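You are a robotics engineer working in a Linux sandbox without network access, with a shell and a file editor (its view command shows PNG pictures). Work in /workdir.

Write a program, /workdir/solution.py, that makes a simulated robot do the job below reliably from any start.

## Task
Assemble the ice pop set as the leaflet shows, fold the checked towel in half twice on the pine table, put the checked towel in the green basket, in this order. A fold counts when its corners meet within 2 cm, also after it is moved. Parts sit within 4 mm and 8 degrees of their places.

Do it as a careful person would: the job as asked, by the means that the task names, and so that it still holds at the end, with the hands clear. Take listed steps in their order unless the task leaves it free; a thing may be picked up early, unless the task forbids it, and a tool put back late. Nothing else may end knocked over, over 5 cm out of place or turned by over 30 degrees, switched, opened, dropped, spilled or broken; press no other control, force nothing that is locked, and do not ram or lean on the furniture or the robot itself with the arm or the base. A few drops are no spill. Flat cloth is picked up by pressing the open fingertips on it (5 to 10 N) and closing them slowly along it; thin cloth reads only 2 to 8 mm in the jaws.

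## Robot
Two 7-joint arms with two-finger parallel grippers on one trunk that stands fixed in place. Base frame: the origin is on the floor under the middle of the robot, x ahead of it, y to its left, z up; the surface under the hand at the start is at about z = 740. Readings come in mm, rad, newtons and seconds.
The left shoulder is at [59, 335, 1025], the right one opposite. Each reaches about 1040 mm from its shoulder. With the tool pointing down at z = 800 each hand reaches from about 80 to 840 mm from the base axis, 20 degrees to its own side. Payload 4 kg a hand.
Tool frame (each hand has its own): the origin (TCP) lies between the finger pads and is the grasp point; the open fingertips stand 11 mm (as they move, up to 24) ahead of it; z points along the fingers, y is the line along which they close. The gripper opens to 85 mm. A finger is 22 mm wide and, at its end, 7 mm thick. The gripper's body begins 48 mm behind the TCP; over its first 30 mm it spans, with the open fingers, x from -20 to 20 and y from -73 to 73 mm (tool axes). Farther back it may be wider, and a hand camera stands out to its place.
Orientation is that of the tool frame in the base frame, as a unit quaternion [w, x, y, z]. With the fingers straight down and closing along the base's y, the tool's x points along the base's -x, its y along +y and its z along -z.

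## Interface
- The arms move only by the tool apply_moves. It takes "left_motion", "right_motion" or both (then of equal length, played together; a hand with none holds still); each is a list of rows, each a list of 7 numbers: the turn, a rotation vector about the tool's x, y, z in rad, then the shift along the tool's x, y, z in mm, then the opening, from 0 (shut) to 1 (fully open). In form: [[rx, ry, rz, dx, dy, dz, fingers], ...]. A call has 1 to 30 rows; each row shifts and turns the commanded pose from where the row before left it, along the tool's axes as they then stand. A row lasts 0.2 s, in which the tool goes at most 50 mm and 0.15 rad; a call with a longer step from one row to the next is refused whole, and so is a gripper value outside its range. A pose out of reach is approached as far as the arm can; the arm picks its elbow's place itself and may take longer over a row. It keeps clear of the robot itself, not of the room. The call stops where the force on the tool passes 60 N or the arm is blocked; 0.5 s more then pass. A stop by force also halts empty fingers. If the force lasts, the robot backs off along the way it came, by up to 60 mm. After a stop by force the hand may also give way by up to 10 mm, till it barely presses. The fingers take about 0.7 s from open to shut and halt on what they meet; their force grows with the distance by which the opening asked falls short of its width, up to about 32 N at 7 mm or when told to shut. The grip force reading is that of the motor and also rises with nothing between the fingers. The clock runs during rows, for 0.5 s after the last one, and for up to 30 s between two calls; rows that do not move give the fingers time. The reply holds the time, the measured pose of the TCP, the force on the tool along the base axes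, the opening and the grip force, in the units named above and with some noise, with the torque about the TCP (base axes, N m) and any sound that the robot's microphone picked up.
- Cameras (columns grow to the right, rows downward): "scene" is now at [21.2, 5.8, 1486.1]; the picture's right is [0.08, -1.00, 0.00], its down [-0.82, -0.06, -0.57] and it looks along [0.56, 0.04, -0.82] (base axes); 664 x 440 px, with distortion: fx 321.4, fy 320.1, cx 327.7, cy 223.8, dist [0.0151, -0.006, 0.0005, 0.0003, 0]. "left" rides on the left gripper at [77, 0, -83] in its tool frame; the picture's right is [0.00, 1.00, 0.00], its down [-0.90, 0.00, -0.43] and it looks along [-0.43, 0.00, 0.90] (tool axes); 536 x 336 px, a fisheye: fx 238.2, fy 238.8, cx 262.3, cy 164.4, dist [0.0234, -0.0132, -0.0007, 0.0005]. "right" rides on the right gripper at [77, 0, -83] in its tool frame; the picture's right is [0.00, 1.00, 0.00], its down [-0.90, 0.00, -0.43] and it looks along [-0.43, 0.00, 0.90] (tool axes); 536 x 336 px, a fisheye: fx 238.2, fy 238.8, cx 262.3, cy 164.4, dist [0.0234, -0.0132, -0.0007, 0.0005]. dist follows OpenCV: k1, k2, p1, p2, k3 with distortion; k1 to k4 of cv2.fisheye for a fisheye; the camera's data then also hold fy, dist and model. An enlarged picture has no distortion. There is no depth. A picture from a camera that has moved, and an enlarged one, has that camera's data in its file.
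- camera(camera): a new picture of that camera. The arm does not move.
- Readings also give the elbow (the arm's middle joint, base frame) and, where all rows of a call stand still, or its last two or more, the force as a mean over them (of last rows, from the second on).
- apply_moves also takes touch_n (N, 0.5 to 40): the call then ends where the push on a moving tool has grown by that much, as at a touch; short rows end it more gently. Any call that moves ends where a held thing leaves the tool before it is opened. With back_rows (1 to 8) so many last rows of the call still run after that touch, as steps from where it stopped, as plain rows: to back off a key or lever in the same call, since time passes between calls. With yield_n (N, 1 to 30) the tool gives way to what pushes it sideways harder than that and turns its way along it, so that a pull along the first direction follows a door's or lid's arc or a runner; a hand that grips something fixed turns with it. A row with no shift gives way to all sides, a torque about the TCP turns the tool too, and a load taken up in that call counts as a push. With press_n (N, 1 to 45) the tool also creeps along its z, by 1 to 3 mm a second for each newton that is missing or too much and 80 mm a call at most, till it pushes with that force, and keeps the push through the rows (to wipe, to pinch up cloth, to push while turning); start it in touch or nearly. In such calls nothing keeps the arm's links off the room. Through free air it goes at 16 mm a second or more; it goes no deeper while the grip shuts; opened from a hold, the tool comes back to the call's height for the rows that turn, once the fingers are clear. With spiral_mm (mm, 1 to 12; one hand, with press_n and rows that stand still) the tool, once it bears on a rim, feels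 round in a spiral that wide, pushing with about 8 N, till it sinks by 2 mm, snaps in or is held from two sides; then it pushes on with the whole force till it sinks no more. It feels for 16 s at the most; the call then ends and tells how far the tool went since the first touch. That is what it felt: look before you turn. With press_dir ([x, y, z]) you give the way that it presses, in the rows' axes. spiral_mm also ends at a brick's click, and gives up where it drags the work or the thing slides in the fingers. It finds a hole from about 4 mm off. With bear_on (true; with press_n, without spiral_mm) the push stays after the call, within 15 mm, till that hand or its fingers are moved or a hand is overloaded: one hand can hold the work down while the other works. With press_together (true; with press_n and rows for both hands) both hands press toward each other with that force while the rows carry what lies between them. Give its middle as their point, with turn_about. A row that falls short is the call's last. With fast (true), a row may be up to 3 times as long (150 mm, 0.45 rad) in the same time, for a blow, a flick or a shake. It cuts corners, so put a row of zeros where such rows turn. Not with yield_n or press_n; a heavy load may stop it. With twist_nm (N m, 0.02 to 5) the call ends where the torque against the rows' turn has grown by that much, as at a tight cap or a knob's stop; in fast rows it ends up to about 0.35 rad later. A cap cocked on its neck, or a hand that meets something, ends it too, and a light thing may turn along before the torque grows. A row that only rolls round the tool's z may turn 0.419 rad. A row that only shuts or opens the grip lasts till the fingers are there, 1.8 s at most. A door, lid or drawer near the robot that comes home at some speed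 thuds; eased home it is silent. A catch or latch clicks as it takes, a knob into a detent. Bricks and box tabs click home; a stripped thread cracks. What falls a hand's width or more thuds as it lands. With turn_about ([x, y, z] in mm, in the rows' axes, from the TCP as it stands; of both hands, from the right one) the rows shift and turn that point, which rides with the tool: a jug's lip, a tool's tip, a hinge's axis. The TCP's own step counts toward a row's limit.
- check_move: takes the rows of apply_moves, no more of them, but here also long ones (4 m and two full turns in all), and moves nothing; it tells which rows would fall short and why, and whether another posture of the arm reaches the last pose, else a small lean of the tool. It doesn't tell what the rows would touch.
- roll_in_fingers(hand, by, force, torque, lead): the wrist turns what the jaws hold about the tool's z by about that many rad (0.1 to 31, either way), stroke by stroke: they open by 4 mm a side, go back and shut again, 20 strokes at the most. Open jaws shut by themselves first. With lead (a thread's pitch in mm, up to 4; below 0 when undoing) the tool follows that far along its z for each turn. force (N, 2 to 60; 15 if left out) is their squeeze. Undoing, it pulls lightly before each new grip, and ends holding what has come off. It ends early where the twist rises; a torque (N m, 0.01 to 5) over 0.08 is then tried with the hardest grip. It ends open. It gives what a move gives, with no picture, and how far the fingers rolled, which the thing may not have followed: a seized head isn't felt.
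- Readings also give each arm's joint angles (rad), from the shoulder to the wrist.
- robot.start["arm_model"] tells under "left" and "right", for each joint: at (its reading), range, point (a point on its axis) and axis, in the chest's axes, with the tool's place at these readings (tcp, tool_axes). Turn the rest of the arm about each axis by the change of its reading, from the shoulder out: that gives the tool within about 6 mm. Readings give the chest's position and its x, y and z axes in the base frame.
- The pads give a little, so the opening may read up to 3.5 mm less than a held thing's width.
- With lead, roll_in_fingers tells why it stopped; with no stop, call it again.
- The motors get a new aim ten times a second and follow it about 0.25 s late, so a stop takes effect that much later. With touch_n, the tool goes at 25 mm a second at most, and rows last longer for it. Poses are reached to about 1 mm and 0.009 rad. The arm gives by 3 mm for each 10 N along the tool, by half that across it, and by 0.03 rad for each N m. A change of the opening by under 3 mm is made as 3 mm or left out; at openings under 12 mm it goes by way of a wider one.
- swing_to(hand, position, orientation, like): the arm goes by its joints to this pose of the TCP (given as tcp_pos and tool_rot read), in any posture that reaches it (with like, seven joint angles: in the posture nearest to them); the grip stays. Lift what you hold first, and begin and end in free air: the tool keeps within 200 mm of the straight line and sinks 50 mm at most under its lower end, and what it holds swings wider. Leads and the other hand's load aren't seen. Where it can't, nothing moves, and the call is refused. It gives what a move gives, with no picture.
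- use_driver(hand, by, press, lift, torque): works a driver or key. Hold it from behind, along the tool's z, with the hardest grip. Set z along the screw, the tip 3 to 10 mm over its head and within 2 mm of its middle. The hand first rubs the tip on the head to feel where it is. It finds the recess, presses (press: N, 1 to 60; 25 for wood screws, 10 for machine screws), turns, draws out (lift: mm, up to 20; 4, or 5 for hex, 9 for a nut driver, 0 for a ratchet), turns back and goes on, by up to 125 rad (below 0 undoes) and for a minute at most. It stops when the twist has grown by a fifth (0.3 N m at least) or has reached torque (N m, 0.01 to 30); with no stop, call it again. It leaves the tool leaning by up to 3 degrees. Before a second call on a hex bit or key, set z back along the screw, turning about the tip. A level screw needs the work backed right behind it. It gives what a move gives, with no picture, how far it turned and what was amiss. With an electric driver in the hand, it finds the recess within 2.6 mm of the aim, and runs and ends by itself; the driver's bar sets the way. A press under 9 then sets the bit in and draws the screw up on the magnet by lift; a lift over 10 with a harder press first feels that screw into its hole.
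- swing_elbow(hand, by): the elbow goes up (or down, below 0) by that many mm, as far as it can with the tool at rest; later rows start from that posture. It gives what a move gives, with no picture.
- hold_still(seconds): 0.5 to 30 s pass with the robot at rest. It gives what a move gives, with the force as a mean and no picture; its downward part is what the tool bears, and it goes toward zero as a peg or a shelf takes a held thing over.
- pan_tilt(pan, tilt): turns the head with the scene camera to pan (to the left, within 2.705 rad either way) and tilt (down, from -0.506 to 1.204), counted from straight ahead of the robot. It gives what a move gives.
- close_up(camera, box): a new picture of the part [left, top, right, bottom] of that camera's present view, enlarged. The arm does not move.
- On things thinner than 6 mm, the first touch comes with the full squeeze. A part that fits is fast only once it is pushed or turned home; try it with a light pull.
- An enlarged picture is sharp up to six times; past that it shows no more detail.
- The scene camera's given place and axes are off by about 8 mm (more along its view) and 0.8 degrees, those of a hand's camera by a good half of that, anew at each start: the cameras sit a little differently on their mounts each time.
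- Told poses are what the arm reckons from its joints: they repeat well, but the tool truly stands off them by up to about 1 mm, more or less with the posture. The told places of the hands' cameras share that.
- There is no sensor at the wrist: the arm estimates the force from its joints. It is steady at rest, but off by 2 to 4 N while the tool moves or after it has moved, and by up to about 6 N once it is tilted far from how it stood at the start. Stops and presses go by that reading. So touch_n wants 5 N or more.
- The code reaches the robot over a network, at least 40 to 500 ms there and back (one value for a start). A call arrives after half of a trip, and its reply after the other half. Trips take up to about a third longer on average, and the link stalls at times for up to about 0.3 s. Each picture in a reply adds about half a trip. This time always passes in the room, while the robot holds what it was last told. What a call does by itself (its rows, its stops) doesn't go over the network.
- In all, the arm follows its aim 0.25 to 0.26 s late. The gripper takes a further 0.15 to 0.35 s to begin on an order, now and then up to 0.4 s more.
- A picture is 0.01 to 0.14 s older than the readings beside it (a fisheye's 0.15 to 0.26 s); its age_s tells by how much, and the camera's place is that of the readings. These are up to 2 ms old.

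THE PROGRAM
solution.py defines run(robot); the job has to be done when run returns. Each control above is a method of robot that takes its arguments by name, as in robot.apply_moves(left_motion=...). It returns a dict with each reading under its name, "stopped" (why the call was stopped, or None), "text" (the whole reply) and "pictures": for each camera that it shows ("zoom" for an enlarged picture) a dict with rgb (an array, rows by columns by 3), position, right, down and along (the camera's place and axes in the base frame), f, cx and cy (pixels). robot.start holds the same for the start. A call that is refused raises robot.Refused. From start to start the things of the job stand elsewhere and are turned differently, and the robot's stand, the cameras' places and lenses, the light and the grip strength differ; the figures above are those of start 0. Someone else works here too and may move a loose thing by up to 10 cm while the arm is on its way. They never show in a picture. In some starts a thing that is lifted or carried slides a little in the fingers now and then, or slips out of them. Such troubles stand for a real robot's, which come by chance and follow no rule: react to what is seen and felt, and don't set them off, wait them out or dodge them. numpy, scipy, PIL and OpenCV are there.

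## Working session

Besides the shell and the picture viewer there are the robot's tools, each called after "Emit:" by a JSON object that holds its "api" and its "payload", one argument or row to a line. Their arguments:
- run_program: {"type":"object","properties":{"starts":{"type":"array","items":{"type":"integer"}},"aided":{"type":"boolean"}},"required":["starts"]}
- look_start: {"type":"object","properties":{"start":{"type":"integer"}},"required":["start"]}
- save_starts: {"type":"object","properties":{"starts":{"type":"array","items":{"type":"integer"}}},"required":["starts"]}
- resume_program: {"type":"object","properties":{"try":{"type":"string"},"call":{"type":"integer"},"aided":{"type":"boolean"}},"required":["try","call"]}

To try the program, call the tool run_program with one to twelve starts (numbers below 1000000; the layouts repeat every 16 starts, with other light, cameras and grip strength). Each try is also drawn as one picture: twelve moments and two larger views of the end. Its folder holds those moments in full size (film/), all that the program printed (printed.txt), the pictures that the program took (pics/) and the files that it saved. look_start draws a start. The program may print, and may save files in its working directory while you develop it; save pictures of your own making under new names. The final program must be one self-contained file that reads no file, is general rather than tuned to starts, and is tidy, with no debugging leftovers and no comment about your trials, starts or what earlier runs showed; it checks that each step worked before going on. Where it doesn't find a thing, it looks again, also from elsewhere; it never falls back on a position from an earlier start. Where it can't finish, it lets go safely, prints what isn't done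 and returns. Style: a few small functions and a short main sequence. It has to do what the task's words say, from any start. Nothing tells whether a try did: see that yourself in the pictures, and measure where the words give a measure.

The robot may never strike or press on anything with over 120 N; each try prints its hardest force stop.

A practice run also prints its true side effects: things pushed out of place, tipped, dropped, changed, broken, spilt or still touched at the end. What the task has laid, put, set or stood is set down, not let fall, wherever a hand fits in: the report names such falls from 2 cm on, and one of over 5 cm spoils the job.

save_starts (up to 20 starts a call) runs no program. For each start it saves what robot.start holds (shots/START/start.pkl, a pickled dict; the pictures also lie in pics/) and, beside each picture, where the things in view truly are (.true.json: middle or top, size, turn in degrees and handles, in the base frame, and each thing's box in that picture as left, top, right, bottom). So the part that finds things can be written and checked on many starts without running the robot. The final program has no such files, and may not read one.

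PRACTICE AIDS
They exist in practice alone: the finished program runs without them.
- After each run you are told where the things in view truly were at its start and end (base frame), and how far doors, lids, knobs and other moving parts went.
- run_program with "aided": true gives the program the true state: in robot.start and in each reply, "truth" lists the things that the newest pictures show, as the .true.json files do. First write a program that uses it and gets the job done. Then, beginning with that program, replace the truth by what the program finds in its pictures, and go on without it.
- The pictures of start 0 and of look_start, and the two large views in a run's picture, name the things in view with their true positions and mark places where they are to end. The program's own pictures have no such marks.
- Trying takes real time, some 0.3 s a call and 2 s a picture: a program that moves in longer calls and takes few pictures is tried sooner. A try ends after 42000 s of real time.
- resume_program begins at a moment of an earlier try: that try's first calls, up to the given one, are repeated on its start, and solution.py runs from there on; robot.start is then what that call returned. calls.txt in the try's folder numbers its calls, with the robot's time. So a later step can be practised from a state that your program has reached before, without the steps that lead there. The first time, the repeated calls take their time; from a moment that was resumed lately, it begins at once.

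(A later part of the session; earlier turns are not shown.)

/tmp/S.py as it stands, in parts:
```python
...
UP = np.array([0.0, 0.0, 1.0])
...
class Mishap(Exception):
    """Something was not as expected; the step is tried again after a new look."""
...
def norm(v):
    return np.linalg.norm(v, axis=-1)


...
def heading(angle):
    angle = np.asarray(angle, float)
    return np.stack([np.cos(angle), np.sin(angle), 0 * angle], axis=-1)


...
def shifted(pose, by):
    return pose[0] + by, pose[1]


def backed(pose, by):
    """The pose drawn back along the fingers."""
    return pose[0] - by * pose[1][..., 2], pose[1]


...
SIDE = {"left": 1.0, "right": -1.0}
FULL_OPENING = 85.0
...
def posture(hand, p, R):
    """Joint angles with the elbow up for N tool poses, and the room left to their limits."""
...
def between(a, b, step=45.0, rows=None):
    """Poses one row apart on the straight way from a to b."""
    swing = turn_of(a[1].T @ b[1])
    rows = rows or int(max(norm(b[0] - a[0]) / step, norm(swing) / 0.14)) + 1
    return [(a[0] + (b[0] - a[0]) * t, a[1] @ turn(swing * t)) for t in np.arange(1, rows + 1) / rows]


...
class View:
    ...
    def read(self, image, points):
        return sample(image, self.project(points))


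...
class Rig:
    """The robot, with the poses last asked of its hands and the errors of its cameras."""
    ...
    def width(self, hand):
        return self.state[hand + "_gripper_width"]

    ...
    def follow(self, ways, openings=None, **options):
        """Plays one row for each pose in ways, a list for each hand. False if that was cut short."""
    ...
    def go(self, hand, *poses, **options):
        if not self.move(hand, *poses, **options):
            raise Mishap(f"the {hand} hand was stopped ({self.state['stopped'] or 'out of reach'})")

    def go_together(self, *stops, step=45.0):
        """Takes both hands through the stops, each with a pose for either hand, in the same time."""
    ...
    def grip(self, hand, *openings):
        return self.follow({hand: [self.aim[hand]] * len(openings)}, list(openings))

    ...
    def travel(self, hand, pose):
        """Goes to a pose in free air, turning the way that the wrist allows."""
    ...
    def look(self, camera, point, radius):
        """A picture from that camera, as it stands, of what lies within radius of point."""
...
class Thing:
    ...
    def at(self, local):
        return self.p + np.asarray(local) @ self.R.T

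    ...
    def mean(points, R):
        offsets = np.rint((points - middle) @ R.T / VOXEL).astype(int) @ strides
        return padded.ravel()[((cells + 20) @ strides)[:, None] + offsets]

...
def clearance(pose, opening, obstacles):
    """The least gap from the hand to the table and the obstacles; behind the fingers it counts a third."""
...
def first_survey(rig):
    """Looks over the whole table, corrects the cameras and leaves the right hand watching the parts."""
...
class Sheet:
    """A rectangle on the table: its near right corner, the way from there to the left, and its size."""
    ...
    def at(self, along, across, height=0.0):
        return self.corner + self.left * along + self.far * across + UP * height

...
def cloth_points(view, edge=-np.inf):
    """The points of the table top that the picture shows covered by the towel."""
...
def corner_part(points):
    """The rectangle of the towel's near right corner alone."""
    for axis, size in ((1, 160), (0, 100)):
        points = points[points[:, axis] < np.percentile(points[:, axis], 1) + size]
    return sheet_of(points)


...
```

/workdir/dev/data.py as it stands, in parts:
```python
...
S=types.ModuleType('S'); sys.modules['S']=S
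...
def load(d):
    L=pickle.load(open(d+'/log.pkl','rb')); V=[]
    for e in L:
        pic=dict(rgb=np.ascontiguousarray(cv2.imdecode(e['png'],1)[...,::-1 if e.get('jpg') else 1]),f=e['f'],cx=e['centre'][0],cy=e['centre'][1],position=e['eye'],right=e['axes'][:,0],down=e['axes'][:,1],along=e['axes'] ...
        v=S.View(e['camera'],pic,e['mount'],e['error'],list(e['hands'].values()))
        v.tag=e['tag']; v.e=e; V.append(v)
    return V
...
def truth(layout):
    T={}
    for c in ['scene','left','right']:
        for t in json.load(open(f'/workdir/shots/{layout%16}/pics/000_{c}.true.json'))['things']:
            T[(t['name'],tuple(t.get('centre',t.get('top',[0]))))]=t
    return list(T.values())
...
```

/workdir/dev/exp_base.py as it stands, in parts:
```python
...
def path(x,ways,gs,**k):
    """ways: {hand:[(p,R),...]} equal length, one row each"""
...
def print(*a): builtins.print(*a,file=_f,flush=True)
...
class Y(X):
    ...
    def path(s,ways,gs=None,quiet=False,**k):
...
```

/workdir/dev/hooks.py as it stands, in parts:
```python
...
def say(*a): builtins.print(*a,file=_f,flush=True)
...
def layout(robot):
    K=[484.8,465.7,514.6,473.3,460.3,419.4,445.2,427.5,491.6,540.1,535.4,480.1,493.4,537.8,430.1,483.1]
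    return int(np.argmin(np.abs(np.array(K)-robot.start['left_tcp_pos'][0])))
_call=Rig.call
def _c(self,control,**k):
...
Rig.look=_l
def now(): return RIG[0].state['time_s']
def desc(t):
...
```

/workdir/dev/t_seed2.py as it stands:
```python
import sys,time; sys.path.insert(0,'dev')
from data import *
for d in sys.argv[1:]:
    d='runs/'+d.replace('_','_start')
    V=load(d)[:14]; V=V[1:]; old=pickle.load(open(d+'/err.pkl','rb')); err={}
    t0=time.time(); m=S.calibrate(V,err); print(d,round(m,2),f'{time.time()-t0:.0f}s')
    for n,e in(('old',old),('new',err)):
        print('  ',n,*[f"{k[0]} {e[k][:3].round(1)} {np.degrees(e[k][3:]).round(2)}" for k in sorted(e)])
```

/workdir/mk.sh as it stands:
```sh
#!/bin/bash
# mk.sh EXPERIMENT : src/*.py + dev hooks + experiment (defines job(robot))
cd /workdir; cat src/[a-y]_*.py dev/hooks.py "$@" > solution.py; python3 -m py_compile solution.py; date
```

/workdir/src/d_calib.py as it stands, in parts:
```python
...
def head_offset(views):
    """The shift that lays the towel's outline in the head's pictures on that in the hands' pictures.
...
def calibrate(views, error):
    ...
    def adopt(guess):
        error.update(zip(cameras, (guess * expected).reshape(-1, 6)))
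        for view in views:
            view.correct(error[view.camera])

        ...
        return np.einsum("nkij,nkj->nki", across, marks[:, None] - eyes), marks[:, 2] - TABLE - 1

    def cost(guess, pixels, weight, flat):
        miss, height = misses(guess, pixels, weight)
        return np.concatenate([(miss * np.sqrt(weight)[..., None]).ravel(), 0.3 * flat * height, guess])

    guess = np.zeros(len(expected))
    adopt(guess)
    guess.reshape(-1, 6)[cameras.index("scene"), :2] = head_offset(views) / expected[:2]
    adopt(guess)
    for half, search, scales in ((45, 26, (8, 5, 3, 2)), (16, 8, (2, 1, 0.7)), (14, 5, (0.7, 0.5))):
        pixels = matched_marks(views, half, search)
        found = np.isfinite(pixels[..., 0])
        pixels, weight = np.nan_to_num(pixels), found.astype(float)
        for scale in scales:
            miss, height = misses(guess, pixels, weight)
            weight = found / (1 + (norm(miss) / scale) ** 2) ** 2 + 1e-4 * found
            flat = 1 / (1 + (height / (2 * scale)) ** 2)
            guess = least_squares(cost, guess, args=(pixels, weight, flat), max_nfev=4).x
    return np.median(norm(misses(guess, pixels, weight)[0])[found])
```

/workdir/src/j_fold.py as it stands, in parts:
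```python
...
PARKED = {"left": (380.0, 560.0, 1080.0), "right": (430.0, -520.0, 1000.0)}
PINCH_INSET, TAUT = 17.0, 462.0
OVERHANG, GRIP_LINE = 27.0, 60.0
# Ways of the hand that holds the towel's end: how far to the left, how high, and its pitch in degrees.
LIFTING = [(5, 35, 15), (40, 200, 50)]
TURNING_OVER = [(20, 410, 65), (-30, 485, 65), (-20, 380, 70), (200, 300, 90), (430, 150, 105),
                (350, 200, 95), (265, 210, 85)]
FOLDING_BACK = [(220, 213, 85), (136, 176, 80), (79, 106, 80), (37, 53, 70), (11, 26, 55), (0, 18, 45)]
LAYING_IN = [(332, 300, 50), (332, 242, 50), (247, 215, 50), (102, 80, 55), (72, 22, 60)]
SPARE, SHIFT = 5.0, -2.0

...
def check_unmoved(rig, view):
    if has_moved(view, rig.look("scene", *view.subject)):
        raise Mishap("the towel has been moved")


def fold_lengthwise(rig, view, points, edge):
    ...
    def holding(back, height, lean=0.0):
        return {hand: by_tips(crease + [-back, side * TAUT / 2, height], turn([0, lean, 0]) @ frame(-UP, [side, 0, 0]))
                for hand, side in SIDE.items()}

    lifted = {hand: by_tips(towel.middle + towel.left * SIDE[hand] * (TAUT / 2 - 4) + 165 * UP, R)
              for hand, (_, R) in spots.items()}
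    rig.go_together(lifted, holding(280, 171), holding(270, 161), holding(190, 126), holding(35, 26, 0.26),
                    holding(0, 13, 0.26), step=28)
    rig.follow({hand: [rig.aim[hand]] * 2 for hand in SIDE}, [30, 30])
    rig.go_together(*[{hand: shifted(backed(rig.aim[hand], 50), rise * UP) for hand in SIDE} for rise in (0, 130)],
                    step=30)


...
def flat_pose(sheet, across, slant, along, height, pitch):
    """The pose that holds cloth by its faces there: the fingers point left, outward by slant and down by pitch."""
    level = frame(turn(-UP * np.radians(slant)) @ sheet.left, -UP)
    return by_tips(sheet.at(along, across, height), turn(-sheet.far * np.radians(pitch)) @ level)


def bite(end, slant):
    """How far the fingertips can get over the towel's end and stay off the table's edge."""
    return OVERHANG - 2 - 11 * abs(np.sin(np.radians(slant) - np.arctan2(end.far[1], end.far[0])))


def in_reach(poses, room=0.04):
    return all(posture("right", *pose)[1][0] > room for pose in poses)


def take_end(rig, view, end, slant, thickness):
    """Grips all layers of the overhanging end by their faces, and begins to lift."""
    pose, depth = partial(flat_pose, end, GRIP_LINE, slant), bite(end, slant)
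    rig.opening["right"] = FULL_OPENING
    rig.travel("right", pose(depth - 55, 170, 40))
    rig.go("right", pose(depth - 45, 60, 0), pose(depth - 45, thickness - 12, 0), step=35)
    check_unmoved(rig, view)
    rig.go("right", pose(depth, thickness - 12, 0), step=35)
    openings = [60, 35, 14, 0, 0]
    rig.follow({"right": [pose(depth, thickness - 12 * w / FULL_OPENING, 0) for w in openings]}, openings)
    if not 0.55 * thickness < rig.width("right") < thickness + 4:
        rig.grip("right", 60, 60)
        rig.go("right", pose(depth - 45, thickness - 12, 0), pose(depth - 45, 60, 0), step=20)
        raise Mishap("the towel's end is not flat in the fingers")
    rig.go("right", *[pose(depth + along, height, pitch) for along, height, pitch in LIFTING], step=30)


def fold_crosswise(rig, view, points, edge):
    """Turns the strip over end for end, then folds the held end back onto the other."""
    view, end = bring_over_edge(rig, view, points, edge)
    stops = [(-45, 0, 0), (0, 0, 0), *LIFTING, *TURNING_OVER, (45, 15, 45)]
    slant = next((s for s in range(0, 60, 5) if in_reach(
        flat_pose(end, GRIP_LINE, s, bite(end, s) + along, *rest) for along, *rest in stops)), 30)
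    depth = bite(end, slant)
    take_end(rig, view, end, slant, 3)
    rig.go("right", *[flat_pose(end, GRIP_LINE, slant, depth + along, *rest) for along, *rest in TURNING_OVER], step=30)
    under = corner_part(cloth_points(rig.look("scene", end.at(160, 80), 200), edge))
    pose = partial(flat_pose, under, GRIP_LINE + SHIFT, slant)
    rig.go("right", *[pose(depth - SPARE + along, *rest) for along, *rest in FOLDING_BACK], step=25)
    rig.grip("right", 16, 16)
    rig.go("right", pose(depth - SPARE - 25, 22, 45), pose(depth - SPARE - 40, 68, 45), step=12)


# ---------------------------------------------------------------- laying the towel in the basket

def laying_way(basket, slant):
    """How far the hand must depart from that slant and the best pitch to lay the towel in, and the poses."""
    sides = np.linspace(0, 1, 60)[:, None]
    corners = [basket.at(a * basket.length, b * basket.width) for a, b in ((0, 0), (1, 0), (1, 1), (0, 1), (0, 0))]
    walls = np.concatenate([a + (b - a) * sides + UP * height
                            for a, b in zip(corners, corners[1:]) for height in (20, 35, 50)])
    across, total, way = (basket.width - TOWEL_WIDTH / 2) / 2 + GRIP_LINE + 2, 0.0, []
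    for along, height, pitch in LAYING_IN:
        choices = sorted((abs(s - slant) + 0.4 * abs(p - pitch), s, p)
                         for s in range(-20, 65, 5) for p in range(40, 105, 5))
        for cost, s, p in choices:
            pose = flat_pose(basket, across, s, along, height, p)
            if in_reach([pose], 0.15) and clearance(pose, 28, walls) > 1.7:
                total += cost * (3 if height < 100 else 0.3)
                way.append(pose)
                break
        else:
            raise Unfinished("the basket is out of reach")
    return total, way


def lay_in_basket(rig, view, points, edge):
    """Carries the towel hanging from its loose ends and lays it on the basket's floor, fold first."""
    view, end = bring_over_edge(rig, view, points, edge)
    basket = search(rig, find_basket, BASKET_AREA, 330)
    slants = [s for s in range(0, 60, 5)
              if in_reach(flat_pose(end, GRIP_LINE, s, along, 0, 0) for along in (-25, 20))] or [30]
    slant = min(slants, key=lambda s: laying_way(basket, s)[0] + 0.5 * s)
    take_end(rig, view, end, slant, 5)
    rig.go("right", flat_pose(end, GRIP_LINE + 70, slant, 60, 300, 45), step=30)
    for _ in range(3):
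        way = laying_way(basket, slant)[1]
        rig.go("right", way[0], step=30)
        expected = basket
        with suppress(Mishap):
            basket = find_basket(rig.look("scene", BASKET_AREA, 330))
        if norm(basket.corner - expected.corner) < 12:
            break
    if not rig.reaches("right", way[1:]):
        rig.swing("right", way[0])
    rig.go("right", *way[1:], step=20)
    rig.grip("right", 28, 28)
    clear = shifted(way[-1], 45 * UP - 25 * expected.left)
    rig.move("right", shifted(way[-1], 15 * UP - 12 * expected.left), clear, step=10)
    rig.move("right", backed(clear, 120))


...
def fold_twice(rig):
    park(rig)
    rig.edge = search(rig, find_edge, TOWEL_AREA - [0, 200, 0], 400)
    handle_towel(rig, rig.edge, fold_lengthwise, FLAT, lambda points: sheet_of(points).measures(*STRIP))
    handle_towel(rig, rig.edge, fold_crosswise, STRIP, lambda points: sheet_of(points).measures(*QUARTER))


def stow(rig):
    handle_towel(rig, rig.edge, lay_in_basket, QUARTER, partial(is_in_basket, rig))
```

View /workdir/pics/m.png

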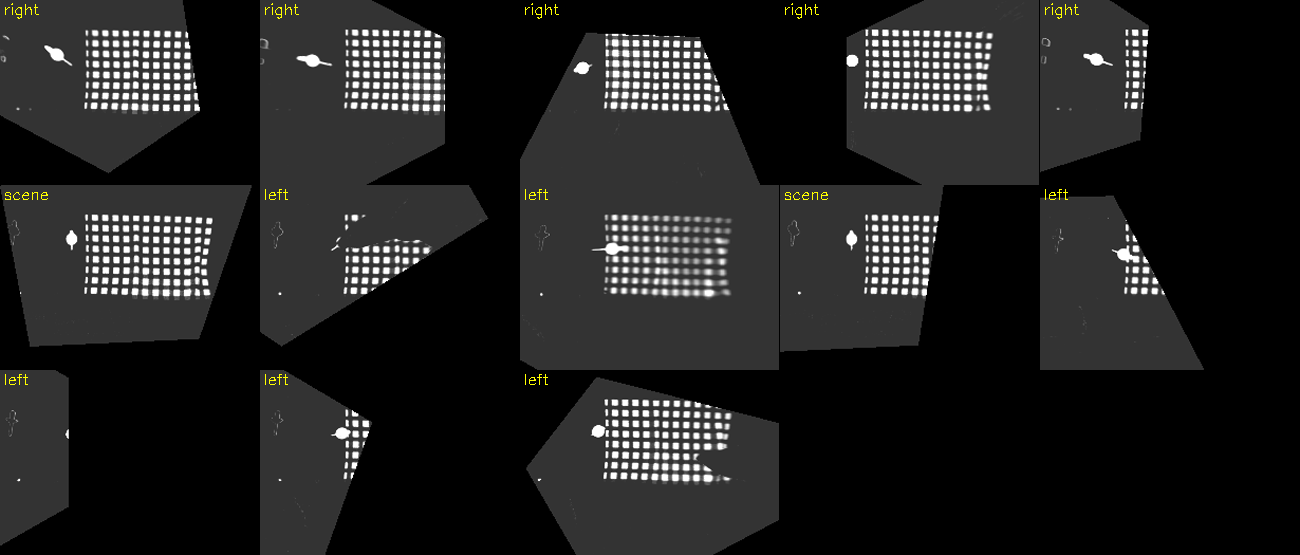

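```bash
cd /workdir && python3 - <<'E'
p='/workdir/src/d_calib.py'; s=open(p).read()
s=s.replace('''    guess.reshape(-1, 6)[cameras.index("scene"), :2] = head_offset(views) / expected[:2]
    adopt(guess)
    for half, search, scales in ((45, 26, (8, 5, 3, 2)), (16, 8, (2, 1, 0.7)), (14, 5, (0.7, 0.5))):
''','''    for half, search, scales in ((45, 26, (8, 5, 3)), (45, 18, (5, 3, 2)), (16, 8, (2, 1, 0.7)), (14, 5, (0.7, 0.5))):
        if search > 10:
            guess.reshape(-1, 6)[cameras.index("scene"), :2] += head_offset(views) / expected[:2]
            adopt(guess)
''')
s=s.replace('''max_nfev=4).x
''','''max_nfev=4).x
        adopt(guess)
''')
open(p,'w').write(s)

p='/workdir/src/j_fold.py'; s=open(p).read()
s=s.replace("PINCH_INSET, TAUT = 17.0, 462.0","PINCH_INSET, TAUT = 17.0, 456.0")
s=s.replace('''(200, 300, 90), (430, 150, 105),
                (350, 200, 95), (265, 210, 85)]''','''(200, 300, 90), (450, 150, 105),
                (370, 200, 95), (285, 210, 85)]''')
s=s.replace("SPARE, SHIFT = 5.0, -2.0","SPARE, SHIFT, BEND = 2.0, 0.0, 15")
s=s.replace('''    rig.go_together(*[{hand: shifted(backed(rig.aim[hand], 50), rise * UP) for hand in SIDE} for rise in (0, 130)],
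                    step=30)
''','''    rig.go_together({hand: backed(rig.aim[hand], 50) for hand in SIDE}, holding(20, 195), step=30)
''')
s=s.replace('''def take_end(rig, view, end, slant, thickness):
    """Grips all layers of the overhanging end by their faces, and begins to lift."""
    pose, depth = partial(flat_pose, end, GRIP_LINE, slant), bite(end, slant)
    rig.opening["right"] = FULL_OPENING
    rig.travel("right", pose(depth - 55, 170, 40))
    rig.go("right", pose(depth - 45, 60, 0), pose(depth - 45, thickness - 12, 0), step=35)
    check_unmoved(rig, view)
    rig.go("right", pose(depth, thickness - 12, 0), step=35)
    openings = [60, 35, 14, 0, 0]
    rig.follow({"right": [pose(depth, thickness - 12 * w / FULL_OPENING, 0) for w in openings]}, openings)
    if not 0.55 * thickness < rig.width("right") < thickness + 4:
        rig.grip("right", 60, 60)
        rig.go("right", pose(depth - 45, thickness - 12, 0), pose(depth - 45, 60, 0), step=20)
        raise Mishap("the towel's end is not flat in the fingers")
    rig.go("right", *[pose(depth + along, height, pitch) for along, height, pitch in LIFTING], step=30)
''','''def gripping(end, slant, thickness, opening, back=0.0, rise=0.0):
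    """The pose for the overhanging end; as the fingers close, the lower one comes up just off the table's edge."""
    along = bite(end, slant) + opening / 2 * np.sin(np.radians(BEND)) - back
    return flat_pose(end, GRIP_LINE, slant, along, thickness - opening / 9 + rise, BEND)


def grip_slants(end):
    """The slants at which the arm reaches the overhanging end."""
    return [s for s in range(0, 60, 5) if in_reach([gripping(end, s, 3, FULL_OPENING, 40)])] or [30]


def take_end(rig, view, end, slant, thickness):
    """Grips all layers of the overhanging end by their faces, and begins to lift."""
    pose, depth = partial(gripping, end, slant, thickness), bite(end, slant)
    outside = [pose(FULL_OPENING, 40, 70), pose(FULL_OPENING, 40)]
    rig.opening["right"] = FULL_OPENING
    rig.travel("right", flat_pose(end, GRIP_LINE, slant, depth - 50, 170, 40))
    rig.go("right", *outside, step=35)
    check_unmoved(rig, view)
    rig.go("right", pose(FULL_OPENING), step=35)
    openings = [60, 35, 14, 0, 0]
    rig.follow({"right": list(map(pose, openings))}, openings)
    if not 0.55 * thickness < rig.width("right") < thickness + 4:
        rig.grip("right", 60, 60)
        rig.go("right", *outside[::-1], step=20)
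        raise Mishap("the towel's end is not flat in the fingers")
    rig.go("right", *carrying(end, slant, depth, LIFTING), step=30)


def carrying(sheet, slant, start, stops, across=0.0):
    """Poses for the stops, with less slant where the upper arm would else stand upright and spin round."""
    way = []
    for along, height, pitch in stops:
        poses = [flat_pose(sheet, GRIP_LINE + across, s, start + along, height, pitch) for s in range(slant, -25, -5)]
        way.append(next((pose for pose in poses if posture("right", *pose)[0][0, 1] > 0.14), poses[-1]))
    return way
''')
a=s.index("    stops = [(-45, 0, 0), (0, 0, 0)"); b=s.index("# ---------------------------------------------------------------- laying")
s=s[:a]+'''    slant = grip_slants(end)[0]
    depth = bite(end, slant)
    take_end(rig, view, end, slant, 3)
    rig.go("right", *carrying(end, slant, depth, TURNING_OVER), step=30)
    under = corner_part(cloth_points(rig.look("scene", end.at(170, 80), 200), edge))
    rig.go("right", *carrying(under, slant, depth - SPARE, FOLDING_BACK, SHIFT), step=25)
    rig.grip("right", 16, 16)
    rig.go("right", *[shifted(rig.aim["right"], rise * UP - back * under.left) for back, rise in ((25, 4), (40, 50))],
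           step=12)


'''+s[b:]
s=s.replace('''    slants = [s for s in range(0, 60, 5)
              if in_reach(flat_pose(end, GRIP_LINE, s, along, 0, 0) for along in (-25, 20))] or [30]
    slant = min(slants, key''','''    slant = min(grip_slants(end), key''')
s=s.replace("clearance(pose, 28, walls) > 1.7","clearance(pose, 28, walls) > 3")
s=s.replace("15 * UP - 12 * expected.left","16 * UP - 10 * expected.left")
s=s.replace("LIFTING = [(5, 35, 15)","LIFTING = [(5, 35, 25)")
s=s.replace("[(20, 410, 65), (-30, 485, 65), (-20, 380, 70)","[(20, 410, 65), (-20, 485, 70), (-20, 380, 70)")
open(p,'w').write(s)
E
python3 dev/t_seed2.py 012_34 016_77 | cut -c1-200
cat > dev/t_lay.py <<'E'
import sys,time; sys.path.insert(0,'dev')
from data import *
for S.BEND in map(int,sys.argv[1:]):
  for s in range(16):
    T={t['name']:t for t in truth(s)}; B=T['towel basket']; edge=T['pine table']['top'][1]-933
    a=np.radians(B['yaw']); left=S.heading(a)*np.sign(np.sin(a)); b=np.array([*B['top'][:2],740.])
    basket=S.Sheet(b-157*left-107*np.cross(left,S.UP),left,314,214)
    x=np.array(T['checked towel']['corners'])[:,0].mean(); x=min(x+np.clip(560-x,40,135)-78,480)
    end=S.Sheet(np.array([x-78,edge-27,740.]),np.array([0,1.,0]),250,157)
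    slants=S.grip_slants(end)
    slant=min(slants,key=lambda k:S.laying_way(basket,k)[0]+.5*k); c,way=S.laying_way(basket,slant)
    def sp(P,sh):
        z=P[1][:,2]; return int(round(np.degrees(np.arcsin(z@sh.far)))),int(round(np.degrees(np.arctan2(-z[2],z@sh.left))))
    def chk(path):
        fine=[p for a,b in zip(path,path[1:]) for p in S.between(a,b,20)]
        q,room=S.posture('right',np.array([p for p,R in fine]),np.array([R for p,R in fine])); return f"room {room.min():.2f} q2 {q[:,1].min():.2f}"
    s2=slants[0]; fold=[S.gripping(end,s2,3,85,40,70),S.gripping(end,s2,3,85,40),S.gripping(end,s2,3,0),*S.carrying(end,s2,22,S.LIFTING+S.TURNING_OVER),*S.carrying(end,s2,65,S.FOLDING_BACK)]
    print(s,'fold',[sp(P,end)[0] for P in fold[2:]],chk(fold),'| slant',slant,[sp(P,basket) for P in way[::2]],chk([*S.carrying(end,slant,22,S.LIFTING),S.flat_pose(end,S.GRIP_LINE+70,slant,60,300,45),*way]))
E
python3 dev/t_lay.py 15 | sed 's/, /,/g'
```

```text
runs/012_start34 0.3 14s
   old l [-4.1 -2.3 -9.9] [ 0.25  0.03 -0.12] r [ 3.2 -0.  -2. ] [ 0.33 -0.32 -0.06] s [-1.9 -0.1 -6.8] [ 0.73 -0.16 -0.07]
   new l [ -4.1  -2.1 -10. ] [ 0.27  0.03 -0.11] r [ 3.2 -0.1 -2.1] [ 0.32 -0.33 -0.06] s [-1.9 -0.2 -6.6] [ 0.73 -0.15 -0.06]
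runs/016_start77 0.2 14s
   old l [-2.1  3.5 -2.9] [-0.02 -0.29 -0.05] r [ 3.6 -3.4  4.4] [ 0.33  0.04 -0.05] s [  4.8 -27.1   2.5] [ 0.17 -0.27  0.93]
   new l [-2.1  3.6 -2.9] [-0.02 -0.29 -0.05] r [ 3.6 -3.4  4.3] [ 0.33  0.04 -0.06] s [0.7 6.6 0.7] [ 0.47 -0.41  1.08]
0 fold [0,0,0,0,0,0,0,0,0,0,0,0,0,0,0,0] room -0.04 q2 0.21 | slant 15 [(30,40),(20,45),(15,65)] room 0.16 q2 0.39
1 fold [0,0,0,0,0,0,0,0,0,0,0,0,0,0,0,0] room -0.20 q2 0.21 | slant 10 [(10,40),(10,50),(10,65)] room 0.27 q2 0.54
2 fold [15,15,15,15,15,15,5,15,15,10,10,15,15,15,15,15] room -0.03 q2 0.15 | slant 15 [(40,40),(20,40),(15,65)] room 0.17 q2 0.60
3 fold [5,5,5,5,5,5,-5,5,5,5,0,5,5,5,5,5] room -0.12 q2 0.15 | slant 5 [(5,50),(5,50),(5,65)] room 0.23 q2 0.56
4 fold [5,5,5,5,5,5,5,5,5,5,5,5,5,5,5,5] room -0.19 q2 0.16 | slant 30 [(30,50),(30,50),(30,75)] room 0.34 q2 0.46
5 fold [0,0,0,0,0,0,0,0,0,0,0,0,0,0,0,0] room -0.21 q2 0.22 | slant 5 [(5,45),(5,50),(5,65)] room 0.16 q2 0.59
6 fold [0,0,0,0,0,0,0,0,0,0,0,0,0,0,0,0] room -0.11 q2 0.22 | slant 5 [(5,45),(5,50),(5,65)] room 0.19 q2 0.53
7 fold [0,0,0,0,0,0,0,0,0,0,0,0,0,0,0,0] room -0.11 q2 0.22 | slant 10 [(15,40),(10,50),(10,65)] room 0.18 q2 0.49
8 fold [0,0,0,0,0,0,0,0,0,0,0,0,0,0,0,0] room -0.04 q2 0.21 | slant 15 [(15,40),(15,50),(15,65)] room 0.21 q2 0.40
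9 fold [0,0,0,0,0,0,0,0,0,0,0,0,0,0,0,0] room -0.21 q2 0.22 | slant 15 [(15,50),(15,50),(15,65)] room 0.48 q2 0.51
10 fold [5,5,5,5,5,5,5,5,5,5,5,5,5,5,5,5] room -0.19 q2 0.16 | slant 10 [(10,40),(10,50),(10,65)] room 0.23 q2 0.62
11 fold [0,0,0,0,0,0,0,0,0,0,0,0,0,0,0,0] room -0.07 q2 0.12 | slant 0 [(0,50),(0,50),(0,65)] room 0.28 q2 0.51
12 fold [0,0,0,0,0,0,0,0,0,0,0,0,0,0,0,0] room -0.11 q2 0.21 | slant 15 [(25,40),(15,50),(15,65)] room 0.35 q2 0.45
13 fold [0,0,0,0,0,0,0,0,0,0,0,0,0,0,0,0] room -0.21 q2 0.22 | slant 15 [(15,50),(15,50),(15,65)] room 0.15 q2 0.51
14 fold [0,0,0,0,0,0,0,0,0,0,0,0,0,0,0,0] room -0.11 q2 0.22 | slant 5 [(10,45),(5,50),(5,65)] room 0.16 q2 0.53
15 fold [5,5,5,5,5,5,5,5,5,5,5,5,5,5,5,5] room -0.19 q2 0.16 | slant 45 [(45,50),(45,50),(45,90)] room 0.19 q2 0.38
```

```bash
cd /workdir && python3 - <<'E'
import sys; sys.path.insert(0,'dev')
from data import *
for x,edge in((482,-478),(480,-578),(435,-528)):
    end=S.Sheet(np.array([x-78,edge-27,740.]),np.array([0,1.,0]),250,157); s2=S.grip_slants(end)[0]
    fold=[S.flat_pose(end,60,s2,-28,170,40),S.gripping(end,s2,3,85,40,70),S.gripping(end,s2,3,85,40),S.gripping(end,s2,3,0),*S.carrying(end,s2,22,S.LIFTING+S.TURNING_OVER),*S.carrying(end,s2,65,S.FOLDING_BACK)]
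    q,room=S.posture('right',np.array([p for p,R in fold]),np.array([R for p,R in fold]))
    print(s2,room.round(2)); print(q[room<.05].round(2))
E
```

```text
0 [ 0.29  0.1   0.13  0.2   0.36  0.54  0.1  -0.21  0.19  0.66  0.71  0.84  0.83  0.82  0.72  0.64  0.68  0.84  0.81]
[[-0.61  0.55  0.    0.52 -0.37  2.25  0.4 ]]
15 [ 0.3   0.05  0.06  0.16  0.34  0.59  0.24 -0.03  0.33  0.77  0.72  0.58  0.6   0.6   0.5   0.46  0.6   0.83  0.82]
[[-0.88  0.52  0.    0.59 -0.49  2.07  0.6 ]]
5 [ 0.29  0.08  0.11  0.2   0.36  0.56  0.15 -0.12  0.24  0.59  0.88  0.7   0.57  0.65  0.51  0.45  0.54  0.74  0.83]
[[-0.79  0.44  0.    0.69 -0.37  2.16  0.59]]
```

```bash
cd /workdir && python3 - <<'E'
p='/workdir/src/j_fold.py'; s=open(p).read()
s=s.replace("[(20, 410, 65), (-20, 485, 70), (-20, 380, 70)","[(20, 410, 58), (-15, 485, 55), (-20, 380, 68)")
a=s.index("def carrying("); b=s.index("def fold_crosswise")
s=s[:a]+'''def carrying(sheet, slant, start, stops, across=0.0):
    """Poses for the stops. The slant changes where the upper arm would else stand upright and spin round."""
    way, slants = [], sorted(range(-20, 60, 5), key=lambda s: abs(s - slant))
    for along, height, pitch in stops:
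        poses = [flat_pose(sheet, GRIP_LINE + across, s, start + along, height, pitch) for s in slants]
        joints, room = posture("right", *zip(*poses))
        way.append(poses[np.argmax((joints[:, 1] > 0.14) & (room > 0.04))])
    return way


'''+s[b:]
open(p,'w').write(s)
E
python3 dev/t_lay.py 15 0 | sed 's/, /,/g' | cut -d'|' -f1 | awk 'NR%16==1||NR%16==2||NR%16==3||NR%16==4||NR%16==5||NR%16==12||NR%16==0'
```

```text
0 fold [0,0,0,0,10,0,0,0,0,0,0,0,0,0,0,0] room 0.10 q2 0.21 
1 fold [0,0,0,0,20,0,0,0,0,0,0,0,0,0,0,0] room 0.05 q2 0.21 
2 fold [15,15,15,15,25,15,5,15,15,10,10,15,15,15,15,15] room 0.05 q2 0.15 
3 fold [5,5,5,5,25,5,-5,5,5,5,0,5,5,5,5,5] room 0.07 q2 0.15 
4 fold [5,5,5,5,20,5,5,5,5,5,5,5,5,5,5,5] room 0.04 q2 0.16 
11 fold [0,0,0,0,15,0,0,0,0,0,0,0,0,0,0,0] room 0.10 q2 0.12 
15 fold [5,5,5,5,20,5,5,5,5,5,5,5,5,5,5,5] room 0.04 q2 0.16 
0 fold [0,0,0,0,10,0,0,0,0,0,0,0,0,0,0,0] room 0.10 q2 0.21 
1 fold [15,15,15,15,20,15,5,15,15,15,10,15,15,15,15,15] room 0.07 q2 0.11 
2 fold [30,30,30,30,30,30,5,30,20,10,10,30,30,30,30,30] room 0.05 q2 0.11 
3 fold [25,25,25,25,25,25,-5,25,20,5,0,10,25,25,25,25] room 0.10 q2 0.08 
4 fold [25,25,25,25,25,25,5,25,25,10,10,20,25,25,25,25] room 0.09 q2 0.10 
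11 fold [5,5,5,5,15,5,0,5,5,5,5,5,5,5,5,5] room 0.09 q2 0.10 
15 fold [25,25,25,25,25,25,5,25,25,10,10,20,25,25,25,25] room 0.09 q2 0.10 
```

```bash
cd /workdir && python3 - <<'E'
p='/workdir/src/j_fold.py'; s=open(p).read()
s=s.replace("[(20, 410, 58), (-15, 485, 55), (-20, 380, 68)","[(20, 410, 62), (-20, 485, 60), (-20, 380, 68)")
s=s.replace("return [s for s in range(0, 60, 5) if in_reach([gripping","return [s for s in range(10, 60, 5) if in_reach([gripping")
open(p,'w').write(s)
p='/workdir/dev/hooks.py'; s=open(p).read()
a=s.index("    K=[484.8"); b=s.index("_call=Rig.call")
s=s[:a]+'''    K=np.array([[349,328],[307,303],[406,126],[264,204],[359,257],[314,304],[307,282],[326,301],[378,357],[297,289],[363,212],[276,319],[306,298],[319,228],[382,342],[414,252]])
    r=[t for t in robot.start['truth'] if 'rack' in t['name']][0]
    return int(np.argmin(norm(K-np.array(r['centre'][:2]))))
'''+s[b:]
s=s.replace("def now(): return RIG[0].state['time_s']","def now(): return RIG[0].state['time_s'] if RIG[0] else 0")
open(p,'w').write(s)
E
python3 dev/t_lay.py 15 | sed 's/, /,/g' | cut -d'|' -f1 | head -5
cat > dev/v1.py <<'E'
def job(robot):
    global BEND,FOLDING_BACK,GRIP_LINE
    rig=Rig(robot); L=layout(robot)
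    k=[2,4,3,15,5,8,10,11,12,13,6,7].index(L)
    BEND=[15,15,0,25][k%4]; GRIP_LINE=[60,70][k//2%2]
    low=k%3==1
    if low: FOLDING_BACK=[(220,213,85),(136,176,80),(79,106,75),(37,53,60),(11,28,42),(0,20,30)]
    say('BEND',BEND,'GRIP',GRIP_LINE,'low' if low else 'J')
    first_survey(rig)
    fold_twice(rig); stow(rig)
E
./mk.sh dev/c3.py dev/v1.py; python3 -c "
import json;print([ (t['name'],list(t)) for t in json.load(open('shots/0/pics/000_scene.true.json'))['things'] if 'rack' in t['name']])"
```

```text
0 fold [10,10,10,10,10,10,10,10,10,10,10,10,10,10,10,10] room 0.12 q2 0.07 
1 fold [10,10,10,10,15,10,5,10,10,10,10,10,10,10,10,10] room 0.06 q2 0.13 
2 fold [15,15,15,15,25,15,5,15,15,10,10,15,15,15,15,15] room 0.06 q2 0.15 
3 fold [10,10,10,10,20,10,-5,10,10,5,0,10,10,10,10,10] room 0.06 q2 0.15 
4 fold [10,10,10,10,20,10,5,10,10,10,10,10,10,10,10,10] room 0.08 q2 0.15 
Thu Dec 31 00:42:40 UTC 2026
[('ice pop rack', ['name', 'centre', 'size', 'yaw', 'tilt', 'foot_top_z', 'box'])]
```

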